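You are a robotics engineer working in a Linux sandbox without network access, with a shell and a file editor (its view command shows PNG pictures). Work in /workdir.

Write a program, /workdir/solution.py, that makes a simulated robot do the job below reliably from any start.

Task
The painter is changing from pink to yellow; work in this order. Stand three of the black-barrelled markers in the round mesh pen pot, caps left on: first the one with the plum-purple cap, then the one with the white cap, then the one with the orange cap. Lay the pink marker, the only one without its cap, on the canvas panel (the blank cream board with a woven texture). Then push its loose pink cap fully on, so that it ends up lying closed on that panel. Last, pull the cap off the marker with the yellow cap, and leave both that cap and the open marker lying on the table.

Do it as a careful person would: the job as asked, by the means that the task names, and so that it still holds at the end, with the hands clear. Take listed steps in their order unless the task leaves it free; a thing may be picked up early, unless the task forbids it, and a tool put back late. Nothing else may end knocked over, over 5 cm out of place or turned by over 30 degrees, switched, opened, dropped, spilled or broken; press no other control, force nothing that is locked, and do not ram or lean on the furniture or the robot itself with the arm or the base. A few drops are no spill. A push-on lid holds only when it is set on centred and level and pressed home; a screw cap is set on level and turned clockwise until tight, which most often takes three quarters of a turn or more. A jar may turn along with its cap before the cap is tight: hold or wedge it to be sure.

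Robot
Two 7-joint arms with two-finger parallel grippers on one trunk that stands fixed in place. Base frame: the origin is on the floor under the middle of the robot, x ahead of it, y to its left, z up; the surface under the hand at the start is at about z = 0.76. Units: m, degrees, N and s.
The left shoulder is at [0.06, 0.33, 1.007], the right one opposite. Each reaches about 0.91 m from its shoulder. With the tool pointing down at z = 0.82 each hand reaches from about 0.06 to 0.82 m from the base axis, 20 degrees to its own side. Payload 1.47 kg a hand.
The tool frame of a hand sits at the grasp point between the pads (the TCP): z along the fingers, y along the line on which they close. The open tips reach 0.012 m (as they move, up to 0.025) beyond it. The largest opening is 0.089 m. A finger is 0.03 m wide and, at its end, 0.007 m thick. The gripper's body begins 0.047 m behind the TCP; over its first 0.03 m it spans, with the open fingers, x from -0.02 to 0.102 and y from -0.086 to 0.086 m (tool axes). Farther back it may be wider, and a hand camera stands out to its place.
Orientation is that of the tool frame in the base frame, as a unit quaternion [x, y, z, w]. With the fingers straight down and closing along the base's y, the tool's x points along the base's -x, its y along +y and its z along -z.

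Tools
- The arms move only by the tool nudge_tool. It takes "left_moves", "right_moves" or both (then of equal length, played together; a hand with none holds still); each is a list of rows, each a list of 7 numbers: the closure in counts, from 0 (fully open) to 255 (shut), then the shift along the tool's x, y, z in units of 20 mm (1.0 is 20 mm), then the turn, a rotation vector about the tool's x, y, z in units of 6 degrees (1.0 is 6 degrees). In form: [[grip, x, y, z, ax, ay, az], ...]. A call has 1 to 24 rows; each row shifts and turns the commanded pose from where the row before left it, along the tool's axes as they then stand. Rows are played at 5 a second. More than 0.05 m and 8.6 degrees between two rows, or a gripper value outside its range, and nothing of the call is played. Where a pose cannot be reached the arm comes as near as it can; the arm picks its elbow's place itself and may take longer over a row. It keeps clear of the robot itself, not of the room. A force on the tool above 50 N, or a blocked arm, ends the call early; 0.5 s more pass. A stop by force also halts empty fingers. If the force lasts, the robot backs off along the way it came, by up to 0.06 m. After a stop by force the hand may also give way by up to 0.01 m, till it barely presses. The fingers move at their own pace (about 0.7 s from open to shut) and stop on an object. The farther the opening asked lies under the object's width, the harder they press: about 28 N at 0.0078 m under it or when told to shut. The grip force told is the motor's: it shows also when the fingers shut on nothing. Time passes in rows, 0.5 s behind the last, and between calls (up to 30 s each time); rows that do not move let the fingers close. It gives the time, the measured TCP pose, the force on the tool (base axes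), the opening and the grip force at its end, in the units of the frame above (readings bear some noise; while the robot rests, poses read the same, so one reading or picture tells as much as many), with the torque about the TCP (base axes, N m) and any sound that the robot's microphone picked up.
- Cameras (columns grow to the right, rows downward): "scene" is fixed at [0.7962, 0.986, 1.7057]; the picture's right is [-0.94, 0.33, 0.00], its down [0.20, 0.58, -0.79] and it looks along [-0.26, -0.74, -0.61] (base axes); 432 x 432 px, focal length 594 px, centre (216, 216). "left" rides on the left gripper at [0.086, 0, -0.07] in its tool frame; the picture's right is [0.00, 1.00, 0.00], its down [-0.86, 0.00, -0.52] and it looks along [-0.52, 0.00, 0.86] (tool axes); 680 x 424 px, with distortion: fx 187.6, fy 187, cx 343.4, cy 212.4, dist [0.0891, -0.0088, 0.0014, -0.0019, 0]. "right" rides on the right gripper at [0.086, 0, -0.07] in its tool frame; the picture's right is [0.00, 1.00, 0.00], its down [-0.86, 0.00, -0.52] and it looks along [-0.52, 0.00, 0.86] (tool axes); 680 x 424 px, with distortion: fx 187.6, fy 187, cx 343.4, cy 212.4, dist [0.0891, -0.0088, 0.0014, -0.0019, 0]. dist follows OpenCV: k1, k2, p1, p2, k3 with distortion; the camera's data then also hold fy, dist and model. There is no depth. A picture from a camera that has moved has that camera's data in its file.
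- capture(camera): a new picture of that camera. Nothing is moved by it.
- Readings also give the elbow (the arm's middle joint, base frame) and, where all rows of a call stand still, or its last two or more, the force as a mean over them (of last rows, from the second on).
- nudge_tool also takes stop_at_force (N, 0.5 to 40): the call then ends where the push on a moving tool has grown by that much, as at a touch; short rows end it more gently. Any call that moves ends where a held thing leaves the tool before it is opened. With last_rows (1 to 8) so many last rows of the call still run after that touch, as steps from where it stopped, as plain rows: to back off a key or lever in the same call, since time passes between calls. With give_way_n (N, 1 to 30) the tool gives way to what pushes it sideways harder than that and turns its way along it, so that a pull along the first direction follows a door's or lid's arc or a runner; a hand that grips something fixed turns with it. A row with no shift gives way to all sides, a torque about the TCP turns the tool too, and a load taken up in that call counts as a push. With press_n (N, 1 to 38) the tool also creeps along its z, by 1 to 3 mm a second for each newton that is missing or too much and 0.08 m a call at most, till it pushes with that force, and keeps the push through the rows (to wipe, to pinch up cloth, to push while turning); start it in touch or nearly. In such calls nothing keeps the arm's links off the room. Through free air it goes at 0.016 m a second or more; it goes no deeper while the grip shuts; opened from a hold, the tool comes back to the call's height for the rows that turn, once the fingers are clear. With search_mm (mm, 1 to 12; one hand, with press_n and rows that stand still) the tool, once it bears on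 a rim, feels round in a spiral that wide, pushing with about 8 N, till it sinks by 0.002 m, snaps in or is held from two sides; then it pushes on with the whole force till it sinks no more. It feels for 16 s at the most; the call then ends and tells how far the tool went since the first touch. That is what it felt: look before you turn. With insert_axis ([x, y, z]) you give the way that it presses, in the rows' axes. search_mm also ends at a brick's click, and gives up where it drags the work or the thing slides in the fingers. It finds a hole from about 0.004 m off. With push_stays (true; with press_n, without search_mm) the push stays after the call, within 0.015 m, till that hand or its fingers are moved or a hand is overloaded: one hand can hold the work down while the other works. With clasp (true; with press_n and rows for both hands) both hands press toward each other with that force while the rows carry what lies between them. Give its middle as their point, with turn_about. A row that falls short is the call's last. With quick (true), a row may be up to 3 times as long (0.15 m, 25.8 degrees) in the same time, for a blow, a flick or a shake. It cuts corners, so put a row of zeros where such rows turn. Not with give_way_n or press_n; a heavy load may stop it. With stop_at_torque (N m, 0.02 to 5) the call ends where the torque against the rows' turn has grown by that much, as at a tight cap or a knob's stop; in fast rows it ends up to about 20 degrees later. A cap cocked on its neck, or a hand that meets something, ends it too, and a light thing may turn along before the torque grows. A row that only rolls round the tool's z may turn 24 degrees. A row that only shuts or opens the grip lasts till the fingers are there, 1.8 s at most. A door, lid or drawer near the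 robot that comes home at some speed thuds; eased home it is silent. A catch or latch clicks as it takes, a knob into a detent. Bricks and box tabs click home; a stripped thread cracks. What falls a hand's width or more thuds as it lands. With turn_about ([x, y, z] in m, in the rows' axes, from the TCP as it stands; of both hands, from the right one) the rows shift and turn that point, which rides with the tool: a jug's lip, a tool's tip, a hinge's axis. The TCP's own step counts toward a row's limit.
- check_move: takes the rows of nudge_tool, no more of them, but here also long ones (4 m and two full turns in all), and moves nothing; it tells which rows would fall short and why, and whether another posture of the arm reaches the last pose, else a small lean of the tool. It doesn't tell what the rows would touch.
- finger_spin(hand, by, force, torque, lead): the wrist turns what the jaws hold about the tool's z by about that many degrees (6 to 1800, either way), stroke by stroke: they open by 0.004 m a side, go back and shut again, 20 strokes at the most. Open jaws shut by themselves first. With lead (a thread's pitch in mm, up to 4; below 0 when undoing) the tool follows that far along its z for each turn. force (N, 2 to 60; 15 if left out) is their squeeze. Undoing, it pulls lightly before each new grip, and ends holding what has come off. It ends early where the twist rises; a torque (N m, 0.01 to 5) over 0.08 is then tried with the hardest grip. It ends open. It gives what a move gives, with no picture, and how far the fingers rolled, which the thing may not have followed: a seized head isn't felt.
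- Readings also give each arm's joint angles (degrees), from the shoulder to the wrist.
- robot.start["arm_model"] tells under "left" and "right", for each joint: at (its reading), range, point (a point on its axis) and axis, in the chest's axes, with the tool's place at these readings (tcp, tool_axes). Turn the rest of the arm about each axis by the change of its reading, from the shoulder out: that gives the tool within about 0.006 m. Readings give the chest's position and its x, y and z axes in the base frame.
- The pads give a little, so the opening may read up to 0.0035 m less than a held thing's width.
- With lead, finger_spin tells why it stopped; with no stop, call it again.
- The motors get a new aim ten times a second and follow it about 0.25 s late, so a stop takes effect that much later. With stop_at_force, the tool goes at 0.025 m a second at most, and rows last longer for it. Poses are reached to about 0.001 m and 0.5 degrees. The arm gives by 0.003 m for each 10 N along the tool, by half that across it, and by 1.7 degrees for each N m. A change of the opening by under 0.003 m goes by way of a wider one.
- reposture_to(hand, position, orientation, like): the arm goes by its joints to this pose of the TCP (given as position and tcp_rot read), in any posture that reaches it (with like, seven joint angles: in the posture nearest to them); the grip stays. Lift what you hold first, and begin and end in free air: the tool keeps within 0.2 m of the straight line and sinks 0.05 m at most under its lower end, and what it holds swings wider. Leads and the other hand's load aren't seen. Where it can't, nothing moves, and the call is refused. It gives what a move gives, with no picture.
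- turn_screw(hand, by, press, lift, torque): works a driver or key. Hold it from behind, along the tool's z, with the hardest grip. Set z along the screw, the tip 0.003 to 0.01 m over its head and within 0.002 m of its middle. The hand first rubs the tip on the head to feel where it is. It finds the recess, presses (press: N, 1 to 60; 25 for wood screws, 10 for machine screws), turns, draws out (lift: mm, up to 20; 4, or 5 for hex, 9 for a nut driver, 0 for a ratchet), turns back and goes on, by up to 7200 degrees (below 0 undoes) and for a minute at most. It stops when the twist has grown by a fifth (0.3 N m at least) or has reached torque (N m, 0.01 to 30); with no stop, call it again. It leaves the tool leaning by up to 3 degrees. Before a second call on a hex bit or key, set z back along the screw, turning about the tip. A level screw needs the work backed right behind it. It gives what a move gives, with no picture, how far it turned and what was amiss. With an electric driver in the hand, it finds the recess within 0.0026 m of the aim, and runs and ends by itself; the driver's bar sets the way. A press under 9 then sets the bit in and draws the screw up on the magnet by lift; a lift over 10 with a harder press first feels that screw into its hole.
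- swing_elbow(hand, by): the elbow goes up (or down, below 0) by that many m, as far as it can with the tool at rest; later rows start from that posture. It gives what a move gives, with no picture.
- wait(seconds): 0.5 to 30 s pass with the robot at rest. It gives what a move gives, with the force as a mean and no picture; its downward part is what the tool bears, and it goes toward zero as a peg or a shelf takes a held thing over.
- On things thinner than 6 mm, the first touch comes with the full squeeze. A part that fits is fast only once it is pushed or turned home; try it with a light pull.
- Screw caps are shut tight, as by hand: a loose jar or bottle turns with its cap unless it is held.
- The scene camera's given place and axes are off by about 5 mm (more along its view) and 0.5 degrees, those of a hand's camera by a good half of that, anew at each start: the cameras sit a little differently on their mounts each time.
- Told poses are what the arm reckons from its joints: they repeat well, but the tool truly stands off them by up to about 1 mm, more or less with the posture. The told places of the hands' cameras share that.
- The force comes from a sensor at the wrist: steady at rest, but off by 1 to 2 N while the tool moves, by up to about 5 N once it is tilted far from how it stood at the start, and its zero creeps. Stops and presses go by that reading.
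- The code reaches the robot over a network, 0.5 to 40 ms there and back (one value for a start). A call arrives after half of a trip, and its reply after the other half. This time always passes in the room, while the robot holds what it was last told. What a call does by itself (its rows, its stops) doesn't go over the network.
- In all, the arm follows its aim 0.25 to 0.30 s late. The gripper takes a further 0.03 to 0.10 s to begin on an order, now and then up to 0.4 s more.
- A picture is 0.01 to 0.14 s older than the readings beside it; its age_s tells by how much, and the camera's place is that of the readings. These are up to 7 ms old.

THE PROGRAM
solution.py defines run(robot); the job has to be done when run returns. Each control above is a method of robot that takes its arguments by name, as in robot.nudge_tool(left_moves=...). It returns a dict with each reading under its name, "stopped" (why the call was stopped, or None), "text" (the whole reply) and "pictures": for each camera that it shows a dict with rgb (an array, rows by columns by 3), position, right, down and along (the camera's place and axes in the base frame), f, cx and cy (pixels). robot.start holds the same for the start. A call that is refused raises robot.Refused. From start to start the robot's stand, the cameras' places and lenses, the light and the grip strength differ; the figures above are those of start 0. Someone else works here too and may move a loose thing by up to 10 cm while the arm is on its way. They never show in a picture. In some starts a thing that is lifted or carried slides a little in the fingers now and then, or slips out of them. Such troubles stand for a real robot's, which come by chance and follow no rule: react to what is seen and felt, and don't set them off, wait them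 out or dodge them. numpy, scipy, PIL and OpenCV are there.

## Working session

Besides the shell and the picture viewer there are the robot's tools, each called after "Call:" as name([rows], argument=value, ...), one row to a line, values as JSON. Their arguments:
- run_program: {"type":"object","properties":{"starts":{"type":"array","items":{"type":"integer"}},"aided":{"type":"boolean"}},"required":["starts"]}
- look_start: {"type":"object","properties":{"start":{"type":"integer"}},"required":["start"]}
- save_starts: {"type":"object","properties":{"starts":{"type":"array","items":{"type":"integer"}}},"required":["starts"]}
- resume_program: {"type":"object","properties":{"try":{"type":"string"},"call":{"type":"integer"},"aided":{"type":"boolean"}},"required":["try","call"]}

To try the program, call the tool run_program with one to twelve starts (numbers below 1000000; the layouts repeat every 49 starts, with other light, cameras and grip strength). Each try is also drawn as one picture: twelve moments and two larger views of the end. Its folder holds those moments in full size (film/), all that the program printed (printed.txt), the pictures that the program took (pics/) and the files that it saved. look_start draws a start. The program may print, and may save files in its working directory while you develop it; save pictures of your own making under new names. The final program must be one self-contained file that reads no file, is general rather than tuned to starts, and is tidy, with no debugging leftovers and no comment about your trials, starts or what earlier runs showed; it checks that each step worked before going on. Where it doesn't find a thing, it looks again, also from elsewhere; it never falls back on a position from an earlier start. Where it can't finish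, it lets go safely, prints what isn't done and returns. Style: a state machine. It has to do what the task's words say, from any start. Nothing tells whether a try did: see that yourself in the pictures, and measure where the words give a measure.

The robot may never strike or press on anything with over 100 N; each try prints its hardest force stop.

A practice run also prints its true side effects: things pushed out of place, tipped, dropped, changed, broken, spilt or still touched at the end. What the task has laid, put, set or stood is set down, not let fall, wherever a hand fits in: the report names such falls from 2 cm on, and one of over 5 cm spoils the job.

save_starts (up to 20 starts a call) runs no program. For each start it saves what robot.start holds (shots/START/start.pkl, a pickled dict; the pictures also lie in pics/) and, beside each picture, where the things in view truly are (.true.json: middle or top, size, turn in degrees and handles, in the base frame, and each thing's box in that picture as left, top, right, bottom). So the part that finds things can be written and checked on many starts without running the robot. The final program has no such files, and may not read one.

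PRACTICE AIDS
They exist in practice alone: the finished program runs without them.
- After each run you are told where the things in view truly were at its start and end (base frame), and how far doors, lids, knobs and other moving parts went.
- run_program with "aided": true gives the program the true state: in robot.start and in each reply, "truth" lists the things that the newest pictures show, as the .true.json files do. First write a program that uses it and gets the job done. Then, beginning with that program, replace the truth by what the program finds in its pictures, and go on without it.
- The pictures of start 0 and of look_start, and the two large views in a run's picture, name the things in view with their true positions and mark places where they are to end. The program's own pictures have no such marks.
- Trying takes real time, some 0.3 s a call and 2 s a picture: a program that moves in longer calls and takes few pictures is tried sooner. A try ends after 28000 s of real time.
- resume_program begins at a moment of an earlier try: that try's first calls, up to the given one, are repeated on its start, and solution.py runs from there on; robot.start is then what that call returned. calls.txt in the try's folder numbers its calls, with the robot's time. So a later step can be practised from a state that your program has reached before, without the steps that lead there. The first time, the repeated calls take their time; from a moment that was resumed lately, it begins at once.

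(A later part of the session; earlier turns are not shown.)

```bash
cd /workdir; wc -l src/*.py dev/hook.py; cat src/a_head.py src/b_see.py
```

```text
   90 src/a_head.py
  537 src/b_see.py
  184 src/c_move.py
  297 src/d_plan.py
  379 src/e_hands.py
  247 src/f_job.py
   75 dev/hook.py
 1809 total
"""Changes the painter's markers from pink to yellow.

A state machine: survey the table with the hand cameras, stand three markers in
the pen pot, lay the pink marker on the canvas panel and cap it there, then
uncap the yellow marker.  Every state looks or feels before it goes on.
Lengths are in metres and angles in degrees, in the base frame unless noted.
"""
import math
from collections import Counter
from dataclasses import dataclass, replace
from enum import Enum
from functools import partial

import cv2
import numpy as np
from scipy.optimize import least_squares
from scipy.spatial.transform import Rotation

# A marker, along its axis from the middle of the barrel towards the nib.
TAIL, RING, MOUTH, NECK, NIB = -0.062, -0.046, 0.029, 0.046, 0.062
CAP_LENGTH, CAP_RADIUS, BARREL_RADIUS = 0.041, 0.007, 0.006
CAP_END = MOUTH + CAP_LENGTH
POT_RADIUS, POT_HEIGHT, POT_FLOOR = 0.0385, 0.097, 0.003
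PANEL_SIZE, PANEL_THICKNESS = (0.15, 0.10), 0.004

# Paint colours: hue, its spread, least saturation, least and greatest value.
PAINTS = {
    "plum": (-37, 11, 0.42, 0.17, 0.60),
    "pink": (-22, 11, 0.38, 0.48, 2.00),
    "orange": (13, 6, 0.60, 0.42, 2.00),
    "yellow": (51, 8, 0.55, 0.35, 2.00),
}
# Beside a cap's wall, its mouth is darker than this and its closed end brighter.
MOUTH_BRIGHTNESS = 0.42

# The gripper and its camera, in the tool frame.
FULL_OPENING, FINGER_TIP, FINGER_HALF_WIDTH, FINGER_THICKNESS = 0.0888, 0.0253, 0.015, 0.0085
CAMERA_PLACE = np.array([0.086, 0.0, -0.07])
FINGER_ROW = 230
HAND_SPHERES = np.array([[0, 0, 0.005, 0.022], [0, 0, -0.035, 0.045], [0, 0, -0.08, 0.06], [0, 0, -0.14, 0.05],
                         [0, 0, -0.2, 0.05], [0.086, 0, -0.08, 0.035]])

# The arms: the left shoulder from the chest, and the lengths that bound the reach.
SHOULDER = np.array([0.06, 0.33, 0.0])
ARM_LENGTH, WRIST_LENGTH, WRIST_OFFSET = 0.648, 0.247, 0.076

# The table's rough height, and the part of it that the arms reach.
TABLE_HEIGHT = 0.76
WORK_AREA = (0.2, -0.56), (0.96, 0.6)
SURVEY_PLACES = [(0.58, 0.15), (0.52, 0.22), (0.63, 0.1), (0.42, 0.36)]

# A marker goes into the pot held at its cap, with the hand leaning, and a little off the vertical.
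POTTING_STATION, POTTING_GRASP_LEAN, POTTING_TILT = 0.055, 45, 12
# How far a cap is drawn back to be clear of the nib, and how high a hand hovers for a last look.
PULL, HOVER = 0.048, 0.045

HANDS, SIDES = ("left", "right"), {"left": 1, "right": -1}
UP = np.array([0.0, 0.0, 1.0])


def direction(angle):
    """Level unit vector(s) at the given angle from the base's x axis."""
    angle = np.radians(angle)
    return np.stack([np.cos(angle), np.sin(angle), np.zeros_like(angle)], -1)


def bearing(vector):
    return math.degrees(math.atan2(vector[1], vector[0]))


def wrap(angle):
    return (angle + 180) % 360 - 180


def unit(vector):
    return vector / np.linalg.norm(vector, axis=-1, keepdims=True)


def flat_distance(a, b):
    return np.linalg.norm((np.asarray(a) - np.asarray(b))[..., :2], axis=-1)


def at_height(point, z):
    return np.array([point[0], point[1], z])


def ramp(x, zero, one):
    return np.clip((x - zero) / (one - zero), 0, 1)


# ------------------------------------------------------------------ pictures

class View:
    """A hand camera's picture, with the means to read it at places in the room."""

    def __init__(self, picture, mount, opening=0.0):
        self.rgb = np.asarray(picture["rgb"], np.float32) / 255
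        self.opening = opening
        self.told_position = np.array(picture["position"], float)
        axes = np.array([picture["right"], picture["down"], picture["along"]], float).T
        self.told_axes = Rotation.from_matrix(axes).as_matrix()
        self.focal = np.array([picture["f"], picture.get("fy", picture["f"])], float)
        self.centre = np.array([picture["cx"], picture["cy"]], float) - 0.5
        self.distortion = np.array(picture.get("dist", np.zeros(5)), float)
        self.remount(mount)

    def remount(self, mount):
        """Corrects the told pose by a shift and a turn in the camera's own axes."""
        self.position = self.told_position + self.told_axes @ mount[:3]
        self.axes = self.told_axes @ Rotation.from_rotvec(mount[3:6]).as_matrix()

    def balance(self, table_z):
        """Removes the colour cast, taking the table and its papers for grey."""
        colours, seen = self.sample(Grid.around(self.position, 0.3, 0.006).points(table_z))
        colours = colours[seen & (colours.max(-1) < 0.98) & (colours.min(-1) > 0.06)]
        if len(colours) > 200:
            cast = np.log(colours / colours[:, 1:2])
            grey = np.abs(cast - np.median(cast, 0)).max(1) < 0.12
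            gains = np.exp(np.average(cast[grey], axis=0, weights=colours[grey, 1]))
            clipped = self.rgb.min(-1, keepdims=True) > 0.93
            self.rgb = np.where(clipped, self.rgb, self.rgb / gains).astype(np.float32)
        return self

    def project(self, points):
        local = (points - self.position) @ self.axes
        x, y = (np.clip(local[..., i] / np.maximum(local[..., 2], 1e-4), -2.2, 2.2) for i in (0, 1))
        k1, k2, p1, p2, k3 = self.distortion
        r2 = np.minimum(x * x + y * y, 5)
        gain = 1 + r2 * (k1 + r2 * (k2 + r2 * k3))
        u = x * gain + 2 * p1 * x * y + p2 * (r2 + 2 * x * x)
        v = y * gain + p1 * (r2 + 2 * y * y) + 2 * p2 * x * y
        return np.stack([u, v], -1) * self.focal + self.centre

    def sample(self, points, interpolation=cv2.INTER_LINEAR, image=None):
        """Colours (or an image's values) at a 2-D array of points, and which are in view past the fingers."""
        pixels = self.project(points).astype(np.float32)
        u, v = pixels[..., 0], pixels[..., 1]
        rows, columns = self.rgb.shape[:2]
        aside = np.abs(u - self.centre[0])
        beside_fingers = v < FINGER_ROW + 0.6 * np.maximum(aside - 135, 0)
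        between_fingers = (aside < 720 * self.opening - 6) & (v < 350)
        seen = (u > 1) & (v > 1) & (u < columns - 2) & (v < rows - 2) & (beside_fingers | between_fingers)
        return cv2.remap(self.rgb if image is None else image, u, v, interpolation), seen


@dataclass
class Grid:
    """A level raster: rows run along x and columns along y."""
    corner: np.ndarray
    shape: tuple
    step: float

    @classmethod
    def around(cls, centre, radius, step):
        count = int(2 * radius / step) + 1
        return cls(np.array(centre[:2], float) - radius, (count, count), step)

    @classmethod
    def between(cls, low, high, step):
        return cls(np.array(low, float), tuple(int(n) for n in np.subtract(high, low) / step), step)

    def point(self, cell, z):
        return at_height(self.corner + self.step * np.asarray(cell), z)

    def points(self, z):
        cells = np.indices(self.shape).transpose(1, 2, 0)
        return np.dstack([self.corner + self.step * cells, np.full(self.shape, z)])

    def read(self, image, points):
        """The raster's values at the points, zero outside it."""
        cells = np.rint((points[..., :2] - self.corner) / self.step).astype(int)
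        inside = ((cells >= 0) & (cells < self.shape)).all(-1)
        cells[~inside] = 0
        return image[cells[..., 0], cells[..., 1]] * inside

    def blur(self, image, sigma):
        return cv2.GaussianBlur(image.astype(np.float32), (0, 0), sigma / self.step)

    def disc(self, radius):
        size = 2 * round(radius / self.step) + 1
        return cv2.getStructuringElement(cv2.MORPH_ELLIPSE, (size, size))

    def peaks(self, image, spacing, least, most):
        tops = np.argwhere((image >= cv2.dilate(image, self.disc(spacing))) & (image > least))
        return tops[np.argsort(-image[tuple(tops.T)])[:most]]


def top_view(views, grid, z):
    """The plane at height z from above, each spot taken from the view that shows it best."""
    points = grid.points(z)
    image, best = np.zeros(points.shape, np.float32), np.zeros(grid.shape)
    for view in views:
        colours, seen = view.sample(points)
        merit = seen * (view.position[2] - z) / ((points - view.position) ** 2).sum(-1)
        image[merit > best] = colours[merit > best]
        best = np.maximum(best, merit)
    return image, best > 0


def hsv(image):
    return cv2.split(cv2.cvtColor(np.clip(image, 0, None).astype(np.float32), cv2.COLOR_RGB2HSV))


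def paint_likeness(image, paint, lenient=False):
    """How much each pixel looks like the paint (None: any paint), from 0 to 1."""
    hue, saturation, value = hsv(image)
    if paint == "white":
        return ramp(saturation, 0.30 if lenient else 0.18, 0.10 if lenient else 0.06) * ramp(value, 0.25, 0.55)
    if paint is None:
        return np.maximum(ramp(saturation * value, 0.06, 0.14), 0.8 * ramp(value, 0.35, 0.6))
    middle, spread, least_saturation, darkest, brightest = PAINTS[paint]
    if lenient:
        spread, least_saturation, darkest = 1.6 * spread, 0.65 * least_saturation, 0.75 * darkest
    return (np.exp(-0.5 * (wrap(hue - middle) / spread) ** 2)
            * ramp(saturation, 0.5 * least_saturation, least_saturation)
            * ramp(value, 0.6 * darkest, darkest) * ramp(value, brightest + 0.2, brightest))


def blackness(image):
    _, saturation, value = hsv(image)
    return ramp(value, 0.48, 0.24) * ramp(saturation * value, 0.16, 0.08)


# --------------------------------------------------------- camera calibration

def match_spots(views, centre, z):
    """Pairs of sight lines (in told camera axes) to the same spots near the table."""
    patch, search = 9, 14
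    grid, border = Grid.around(centre, 0.2, 0.001), patch + search
    points, tops, pairs = grid.points(z), [], []
    for view in views:
        colours, seen = view.sample(points, cv2.INTER_CUBIC)
        seen &= np.linalg.norm(points - view.position, axis=-1) < 1.6 * (view.position[2] - z)
        inner = cv2.erode(seen.astype(np.uint8), np.ones((2 * border + 1,) * 2, np.uint8), borderValue=0)
        tops.append((grid.blur(np.sqrt(255 * colours.mean(-1).clip(0) + 10), 0.0008), inner))
    for i, j in zip(*np.triu_indices(len(views), 1)):
        (first, first_seen), (second, second_seen) = tops[i], tops[j]
        corners = cv2.goodFeaturesToTrack(first, 120, 0.003, 9, mask=first_seen & second_seen, blockSize=7)
        for c, r in [] if corners is None else corners.reshape(-1, 2).astype(int):
            fit = cv2.matchTemplate(second[r - border:r + border + 1, c - border:c + border + 1],
                                    first[r - patch:r + patch + 1, c - patch:c + patch + 1], cv2.TM_CCOEFF_NORMED)
            offset = sharp_peak(fit)
            if offset is not None:
                spots = grid.point((r, c), z), grid.point((r, c) + offset - search, z)
                lines = [(spot - views[k].position) @ views[k].axes for spot, k in zip(spots, (i, j))]
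                pairs.append((i, j, *lines))
    return pairs


def sharp_peak(fit):
    """Sub-pixel place of a high and well-defined correlation peak, or None."""
    r, c = np.unravel_index(fit.argmax(), fit.shape)
    if fit[r, c] < 0.85 or min(r, c) == 0 or max(r, c) == len(fit) - 1:
        return None
    n = fit[r - 1:r + 2, c - 1:c + 2]
    slope = np.array([n[2, 1] - n[0, 1], n[1, 2] - n[1, 0]]) / 2
    mixed = (n[2, 2] + n[0, 0] - n[0, 2] - n[2, 0]) / 4
    bend = np.array([[n[2, 1] + n[0, 1] - 2 * n[1, 1], mixed], [mixed, n[1, 2] + n[1, 0] - 2 * n[1, 1]]])
    if np.linalg.eigvalsh(bend).max() > -0.008:
        return None
    return np.array([r, c]) - np.linalg.solve(bend, slope)


def calibrate(views, centre, table_z, table_doubt):
    """The camera's mounting error and the table's height that make the views agree."""
    doubts = np.array([0.006] * 3 + [0.01] * 3 + [table_doubt])
    guess = np.zeros(7)

    def misfit(x):
        for view in views:
            view.remount(x)
        places, axes = np.array([v.position for v in views]), np.array([v.axes for v in views])
        depths = table_z + x[6] - places[:, 2]
        spots, slants = [], []
        for index, lines in ((firsts, first_lines), (seconds, second_lines)):
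            lines = np.einsum("nij,nj->ni", axes[index], lines)
            slants.append(lines[:, :2] / lines[:, 2:])
            spots.append(places[index, :2] + slants[-1] * depths[index, None])
        gap, parallax = (spots[0] - spots[1]) / depths.mean(), unit(slants[0] - slants[1] + 1e-9)
        across = gap[:, 0] * parallax[:, 1] - gap[:, 1] * parallax[:, 0]
        return np.r_[across / 0.0012, (gap * parallax).sum(1) / 0.0032, x / doubts]

    for _ in range(2):
        pairs = match_spots(views, centre, table_z + guess[6])
        if len(pairs) < 30:
            return None
        firsts, seconds, first_lines, second_lines = (np.array(column) for column in zip(*pairs))
        for loss in ("soft_l1", "cauchy"):
            guess = least_squares(misfit, guess, loss=loss, x_scale=0.001).x
        misfit(guess)
    return guess[:6], table_z + guess[6]


# ------------------------------------------------------------- finding things

@dataclass(frozen=True)
class Kind:
    """What to look for: a 'capped' marker, an 'open' marker or a loose 'cap'."""
    paint: str
    form: str

    @property
    def span(self):
        return {"capped": (TAIL, CAP_END), "open": (TAIL, NIB), "cap": (-CAP_LENGTH / 2, CAP_LENGTH / 2)}[self.form]

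    @property
    def radius(self):
        return CAP_RADIUS if self.form == "cap" else BARREL_RADIUS

    def __str__(self):
        return f"{self.paint} cap" if self.form == "cap" else f"{self.form} {self.paint} marker"


@dataclass
class Rod:
    """A marker or cap in the room.  Its axis points to the nib, or to a loose cap's mouth."""
    kind: Kind
    centre: np.ndarray
    axis: np.ndarray
    score: float = 1.0

    @property
    def heading(self):
        return bearing(self.axis)

    def at(self, station):
        return self.centre + np.multiply.outer(station, self.axis)

    def distance(self, points):
        """Level distance of points from the rod's axis."""
        return flat_distance(points, self.at(np.clip((points - self.centre) @ self.axis, *self.kind.span)))

    def overlaps(self, other):
        return (self.distance(other.at(np.linspace(*other.kind.span, 12))) < 0.007).sum() > 2

    def matches(self, other, gap, angle):
        return flat_distance(self.centre, other.centre) < gap and abs(wrap(self.heading - other.heading)) < angle


def likeness(name, image, seen, paint):
    """One of the maps by which the parts of a rod with that paint are told."""
    if name == "seen":
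        return seen
    if name == "shade":
        return np.log(image.max(-1).clip(0) + 0.03)
    if name == "black":
        return blackness(image) * seen
    return paint_likeness(image, "white" if name == "cone" else paint, lenient=name != "paint") * seen
< truncated lines 358-373 >
def rod_score(kind, read):
    """How well rods match their kind; read(map, stations, offsets) gives arrays [rod, station, offset]."""
    def mean(name, stations, offsets):
        return read(name, np.array(stations), np.array(offsets)).mean((1, 2))

    if kind.form == "cap":
        around = (mean("paint", np.linspace(-0.016, 0.016, 9), (-0.013, 0.013))
                  + mean("paint", (-0.033, -0.029, 0.029, 0.033), (-0.003, 0, 0.003)))
        halves = cover(read, "paint", -0.016, 0, 0.005), cover(read, "paint", 0.002, 0.018, 0.005)
        return np.minimum(*halves) * ramp(around, 1.0, 0.1)
    barrel = np.min([cover(read, "black", *part) for part in ((-0.058, -0.052), (-0.038, -0.006), (-0.004, 0.022))], 0)
    steps = np.diff(read("shade", np.arange(-0.04, 0.025, 0.004), np.arange(-0.009, 0.0091, 0.002)), axis=2)
    low, high = np.percentile(steps, (30, 70), axis=1)
    streaks = (low.clip(0) - high.clip(None, 0)).sum(1)
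    if kind.form == "capped":
        front = np.minimum(cover(read, "paint", 0.033, 0.049, 0.005), cover(read, "paint", 0.05, 0.066, 0.005))
    else:
        front = cover(read, "black", 0.026, 0.04, 0.003) * ramp(mean("cone", (0.049, 0.051), (-0.001, 0.001)), -0.2, 0.7)
    rounded = ramp(streaks, 0.15, 0.6) if kind.paint in (None, "white") else ramp(streaks, 0.0, 0.4)
    return np.sqrt(ramp(ring_score(read, 0.003), 0, 0.6)) * ramp(barrel, 0.25, 0.7) * rounded * front


def find_rods(views, grid, z, kind, least=0.3):
    """All lying rods of a kind whose axis is near height z, the likeliest first."""
    image, seen = top_view(views, grid, z + 0.003)
    maps = {name: likeness(name, image, seen, kind.paint) for name in ("paint", "ring", "black", "cone", "shade")}
    if kind.form == "cap":
        seeds, seed_station = grid.peaks(grid.blur(maps["paint"], 0.008), 0.004, 0.1, 60), 0.0
    else:
        spots = grid.blur(maps["ring"], 0.002) - grid.blur(maps["ring"], 0.005)
        seeds, seed_station = grid.peaks(spots * grid.blur(maps["black"], 0.005), 0.002, 0.015, 200), RING
    axes, sides = direction(np.arange(0.0, 360, 2)), direction(np.arange(90.0, 450, 2))
    rods = []
    for seed in seeds:
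        centres = grid.point(seed, z) - seed_station * axes

        def read(name, stations, offsets):
            return grid.read(maps[name], centres[:, None, None] + stations[:, None, None] * axes[:, None, None]
                             + offsets[:, None] * sides[:, None, None])

        scores = rod_score(kind, read)
        best = sum(np.roll(scores, shift) for shift in (-1, 0, 1)).argmax()
        if scores[best] > least:
            rods.append(Rod(kind, centres[best], axes[best], float(scores[best])))
    return best_distinct(rods, lambda rod, other: flat_distance(rod.centre, other.centre) < 0.009)


def best_distinct(rods, same):
    distinct = []
    for rod in sorted(rods, key=lambda rod: -rod.score):
        if not any(same(rod, other) for other in distinct):
            distinct.append(rod)
    return distinct


def level_strip(view, rod, stations, offsets, rise=0.0):
    """Colours [station, offset] on a level plane along a rod, and which are seen."""
    side = unit(np.cross(UP, rod.axis))
    return view.sample(rod.at(stations)[:, None] + offsets[:, None] * side + rise * UP)


def rod_reader(view, kind, centres, axes):
    """A reader, as rod_score takes it, for rods in any attitude: it reads the side that faces the camera."""
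    sides = unit(np.cross(view.position - centres, axes))
    facing = np.cross(axes, sides)

    def read(name, stations, offsets):
        rises = np.sqrt((kind.radius ** 2 - offsets ** 2).clip(0))
        across = offsets[:, None] * sides[:, None] + rises[:, None] * facing[:, None]
        points = (centres[:, None] + stations[:, None] * axes[:, None])[:, :, None] + across[:, None]
        colours, seen = view.sample(points.reshape(len(centres), -1, 3))
        return likeness(name, colours, seen, kind.paint).reshape(points.shape[:3])
    return read


def flank_parts(kind):
    """The stretches of a rod whose flanks may show: the map, first and last station, radius and weight."""
    if kind.form == "cap":
        return [("ring", first, first + 0.009, CAP_RADIUS, 1) for first in (-0.017, -0.0085, 0.0, 0.008)]
    parts = [("black", first, first + 0.014, BARREL_RADIUS, 0.6) for first in (-0.038, -0.022, -0.006, 0.01)]
    parts += [("black", -0.057, -0.051, BARREL_RADIUS - 0.0003, 0.4), ("ring", -0.049, -0.043, BARREL_RADIUS, 1.5)]
    if kind.form == "open":
        return parts + [("black", 0.035, 0.044, BARREL_RADIUS - 0.001, 0.6), ("cone", 0.047, 0.051, 0.0043, 1),
                        ("ring", 0.055, 0.059, 0.0018, 0.5)]
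    return parts + [("ring", 0.03, 0.038, CAP_RADIUS, 1), ("ring", 0.038, 0.052, CAP_RADIUS, 0.4),
                    ("ring", 0.052, 0.066, CAP_RADIUS, 0.4)]


def centre_across(view, rod):
    """Moves and turns a lying rod so that its flanks fall on the edges in the picture."""
    step, offsets = 0.0002, np.arange(-0.018, 0.01801, 0.0002)
    read, middle = rod_reader(view, rod.kind, rod.centre[None], rod.axis[None]), sum(rod.kind.span) / 2
    shifts, slopes = np.meshgrid(np.arange(-0.005, 0.00501, 0.0001), np.arange(-0.12, 0.1201, 0.002))
    total = -5 * np.abs(shifts) - 0.1 * np.abs(slopes)
    for name, first, last, radius, weight in flank_parts(rod.kind):
        stations = np.arange(first, last, 0.0005)
        if read("seen", stations, offsets).mean() < 0.9:
            continue
        profile = np.percentile(read(name, stations, offsets)[0], 80, axis=0).astype(np.float32)[:, None]
        if name == "black":
            profile = cv2.morphologyEx(profile, cv2.MORPH_CLOSE, np.ones((round(0.004 / step), 1), np.uint8))
        rising = 10 * np.gradient(cv2.GaussianBlur(profile, (0, 0), 0.0008 / step)[:, 0])
        lines = shifts + slopes * ((first + last) / 2 - middle)
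        edges = np.interp(lines - radius, offsets, rising).clip(0), np.interp(lines + radius, offsets, -rising).clip(0)
        total += weight * (np.sqrt(edges[0] * edges[1]) + 0.25 * (edges[0] + edges[1]))
    best = np.unravel_index(total.argmax(), total.shape)
    side = np.cross(UP, rod.axis)
    side /= unit(np.cross(view.position - rod.centre, rod.axis)) @ side
    axis = unit(rod.axis + slopes[best] * side)
    return replace(rod, centre=rod.at(middle) + shifts[best] * side - middle * axis, axis=axis)


def band_fits(kind, read):
    """How well markers' rings, and the front ends of their black parts, fall on those in the picture."""
    def edge(name, station):
        steps = np.arange(-0.00275, 0.003, 0.0005)
        return read(name, station + steps, np.array([-0.002, 0, 0.002])).mean(2) @ -np.sign(steps) / 6

    name, station = ("ring", MOUTH) if kind.form == "capped" else ("cone", NECK)
    front = edge("black", station), -edge(name, station)
    ring = edge("ring", RING + 0.0017), -edge("ring", RING - 0.0017)
    return np.minimum(*ring), 0.6 * np.minimum(*front) + 0.2 * sum(front)


def centre_along(view, rod):
    """Slides a lying rod along its axis so that its bands, or a cap's far end, fall on those in the picture."""
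    centres = rod.at(np.arange(-0.01, 0.01, 0.00025))
    axes = np.tile(rod.axis, (len(centres), 1))
    read = rod_reader(view, rod.kind, centres, axes)
    if rod.kind.form == "cap":
        far, steps = -np.sign((view.position - rod.centre) @ rod.axis), np.arange(-0.00275, 0.003, 0.0005)
        fit = read("ring", far * (CAP_LENGTH / 2 + steps), np.array([-0.002, 0, 0.002])).mean(2) @ -np.sign(steps)
    else:
        fit = sum(band_fits(rod.kind, read))
    return replace(rod, centre=centres[fit.argmax()])


def sharpen(view, rod):
    """The exact pose of a lying rod from one view, scored anew."""
    for _ in range(2):
        rod = centre_along(view, centre_across(view, rod))
    rod = centre_across(view, rod)
    read = rod_reader(view, rod.kind, rod.centre[None], rod.axis[None])
    return replace(rod, score=float(rod_score(rod.kind, read)[0]))


def examine(views, rod):
    """A lying rod's pose and score from the few views that show it best."""
    def merit(view):
        seen = level_strip(view, rod, np.linspace(*rod.kind.span, 12), np.array([-0.008, 0.008]))[1]
        return seen.mean() ** 4 * (view.position - rod.centre)[2] / ((view.position - rod.centre) ** 2).sum()

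    best = sorted(views, key=merit, reverse=True)[:3]
    rods = sorted((sharpen(view, rod) for view in best if merit(view) >= 0.5 * merit(best[0])),
                  key=lambda rod: -rod.score)
    return replace(rods[0], score=float(np.mean([rod.score for rod in rods[:2]])))


def fit_held(view, rod, station, side):
    """A marker in the fingers, if it has slid along itself or tipped about the station where it is held."""
    slides, tips = (x.ravel() for x in np.meshgrid(np.arange(-0.025, 0.0251, 0.001), np.arange(-45.0, 45.1, 1.0)))
    axes = direction(tips) @ np.array([rod.axis, np.cross(side, rod.axis), side])
    centres = rod.at(station) + (slides - station)[:, None] * axes
    read = rod_reader(view, rod.kind, centres, axes)
    ring, front = band_fits(rod.kind, read)
    fit = np.sqrt(ring.clip(0) * (0.2 + front.clip(0))) * ramp(ring_score(read, 0.0), 0.1, 0.5)
    unmoved = np.exp(-(slides / 0.006) ** 2 - (tips / 7) ** 2)
    best = (fit * (1 + unmoved - 8 * np.abs(slides) - 0.005 * np.abs(tips))).argmax()
    return Rod(rod.kind, centres[best], axes[best], float(fit[best]))


def fit_standing(views, kind, pot):
    """The marker that best fits the views among all that could stand cap up in the pot."""
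    disc = Grid.around(np.zeros(2), POT_RADIUS - BARREL_RADIUS, 0.008).points(0.0).reshape(-1, 3)
    disc = disc[flat_distance(disc, np.zeros(3)) < POT_RADIUS - BARREL_RADIUS]
    tops = np.vstack([disc, (POT_RADIUS - CAP_RADIUS) * direction(np.arange(0.0, 360, 6))]) + POT_HEIGHT * UP
    feet = np.repeat(disc + (POT_FLOOR + 0.002) * UP, len(tops), 0)
    axes = unit(np.tile(tops, (len(disc), 1)) - feet)
    centres, scores = pot + feet - TAIL * axes, []
    for view in views:
        read = rod_reader(view, kind, centres, axes)
        cap, barrel = (read(name, np.linspace(first, last, 6), np.array([-0.003, 0.003])).mean((1, 2))
                       for name, first, last in (("paint", 0.034, 0.064), ("black", -0.038, 0.024)))
        scores.append(cap * barrel)
    scores = np.mean(scores, 0)
    return Rod(kind, centres[scores.argmax()], axes[scores.argmax()], float(scores.max()))


def end_brightness(view, cap, end):
    """The brightness of one end (1 or -1) of a lying cap beside that of its wall: the mouth is dark."""
    spots = np.arange(-0.002, 0.0021, 0.001)
    face = (cap.at(end * CAP_LENGTH / 2) + spots[:, None, None] * UP + spots[:, None] * np.cross(UP, cap.axis))
    body, _ = level_strip(view, cap, np.arange(-0.015, 0.015, 0.002), np.arange(-0.005, 0.0051, 0.001), 0.005)
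    darkest = min(np.median(view.sample(face + shift * cap.axis)[0].max(-1)) for shift in np.arange(-3, 4) * 0.001)
    return darkest / np.percentile(body.max(-1), 80)


def find_pot(views, grid, table_z):
    """The middle of the pot's foot and the strength of its pale, round rim in the views."""
    reach = round((POT_RADIUS + 0.01) / grid.step)
    radii = np.hypot(*(np.indices((2 * reach + 1,) * 2) - reach)) * grid.step
    rim, outside = (np.exp(-0.5 * ((radii - r) / max(grid.step, 0.0008)) ** 2).astype(np.float32)
                    for r in (POT_RADIUS, POT_RADIUS + 0.007))
    rim, outside = rim / rim.sum(), outside / outside.sum()
    points = grid.points(table_z + POT_HEIGHT)
    total, weights = np.zeros(grid.shape, np.float32), np.full(grid.shape, 0.2, np.float32)
    for view in views:
        colours, seen = view.sample(points)
        seen &= np.linalg.norm(points - view.position, axis=-1) < 2.2 * (view.position[2] - points[0, 0, 2])
        ridges = cv2.morphologyEx(colours.min(-1), cv2.MORPH_TOPHAT, grid.disc(0.004))
        ridges = ramp(ridges, 0.03, 0.15).astype(np.float32) * seen
        share = cv2.filter2D(seen.astype(np.float32), -1, rim, borderType=cv2.BORDER_CONSTANT)
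        total += (share > 0.55) * cv2.filter2D(ridges, -1, rim - outside, borderType=cv2.BORDER_CONSTANT)
        weights += (share > 0.55) * share
    strength = total / weights
    cell = np.unravel_index(strength.argmax(), grid.shape)
    return grid.point(cell, table_z), float(strength[cell])


def find_panel(views, grid, table_z):
    """The pale rectangle of the panel's size: its middle, the heading of its long side, and a score."""
    z = table_z + PANEL_THICKNESS
    image, seen = top_view(views, grid, z)
    _, saturation, value = hsv(image)
    pale = (ramp(value, 0.35, 0.55) * ramp(saturation, 0.35, 0.25) * seen).astype(np.float32)
    whole = cv2.morphologyEx(pale, cv2.MORPH_CLOSE, grid.disc(0.009))
    reach = round(0.11 / grid.step)
    offsets = (np.indices((2 * reach + 1,) * 2).transpose(1, 2, 0) - reach) * grid.step
    best = (None, 0.0, -1.0)
    for heading in np.arange(0.0, 180, 3):
        sides = [np.abs(offsets @ direction(heading + turn)[:2]) - size / 2 for turn, size in zip((0, 90), PANEL_SIZE)]
        out = np.maximum(*sides)
        inner, frame, outer = out < 0, (out < 0) & (out > -0.008), (out > 0) & (out < 0.008)
        kernel = (0.4 * inner / inner.sum() + 0.6 * frame / frame.sum() - 1.0 * outer / outer.sum())
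        fit = cv2.filter2D(whole, -1, kernel.astype(np.float32), borderType=cv2.BORDER_CONSTANT)
        if fit.max() > best[2]:
            best = (grid.point(np.unravel_index(fit.argmax(), grid.shape), z), heading, float(fit.max()))
    return best



def bare_table(image):
    return blackness(image) > 0.5


def find_tall_things(views, grid, table_z):
    """Points on top of whatever stands tall: they hide table that is known to be bare, and no view looks through."""
    images = [bare_table(view.rgb).astype(np.uint8) for view in views]
    images = [cv2.erode(image, np.ones((5, 5), np.uint8)) + cv2.dilate(image, np.ones((3, 3), np.uint8))
              for image in images]
    wide = Grid.around(np.mean(WORK_AREA, 0), 0.9, 0.006)
    samples = [view.sample(wide.points(table_z), cv2.INTER_NEAREST, image) for view, image in zip(views, images)]
    bare = np.any([seen & (values == 2) for values, seen in samples], 0)
    heights, solid = np.zeros(grid.shape), np.ones(grid.shape, bool)
    for height in np.arange(0.02, 0.15, 0.02):
        points, hiding = grid.points(table_z + height), np.zeros(grid.shape, int)
        for view, image in zip(views, images):
            values, seen = view.sample(points, cv2.INTER_NEAREST, image)
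            behind = points + (points - view.position) * height / (view.position[2] - table_z - height)
            solid &= ~(seen & (values == 2))
            hiding += seen & (values == 0) & wide.read(bare, behind)
        heights[solid & (hiding > 1)] = height + 0.015
    return (grid.points(table_z) + heights[..., None] * UP)[heights > 0.06]
```

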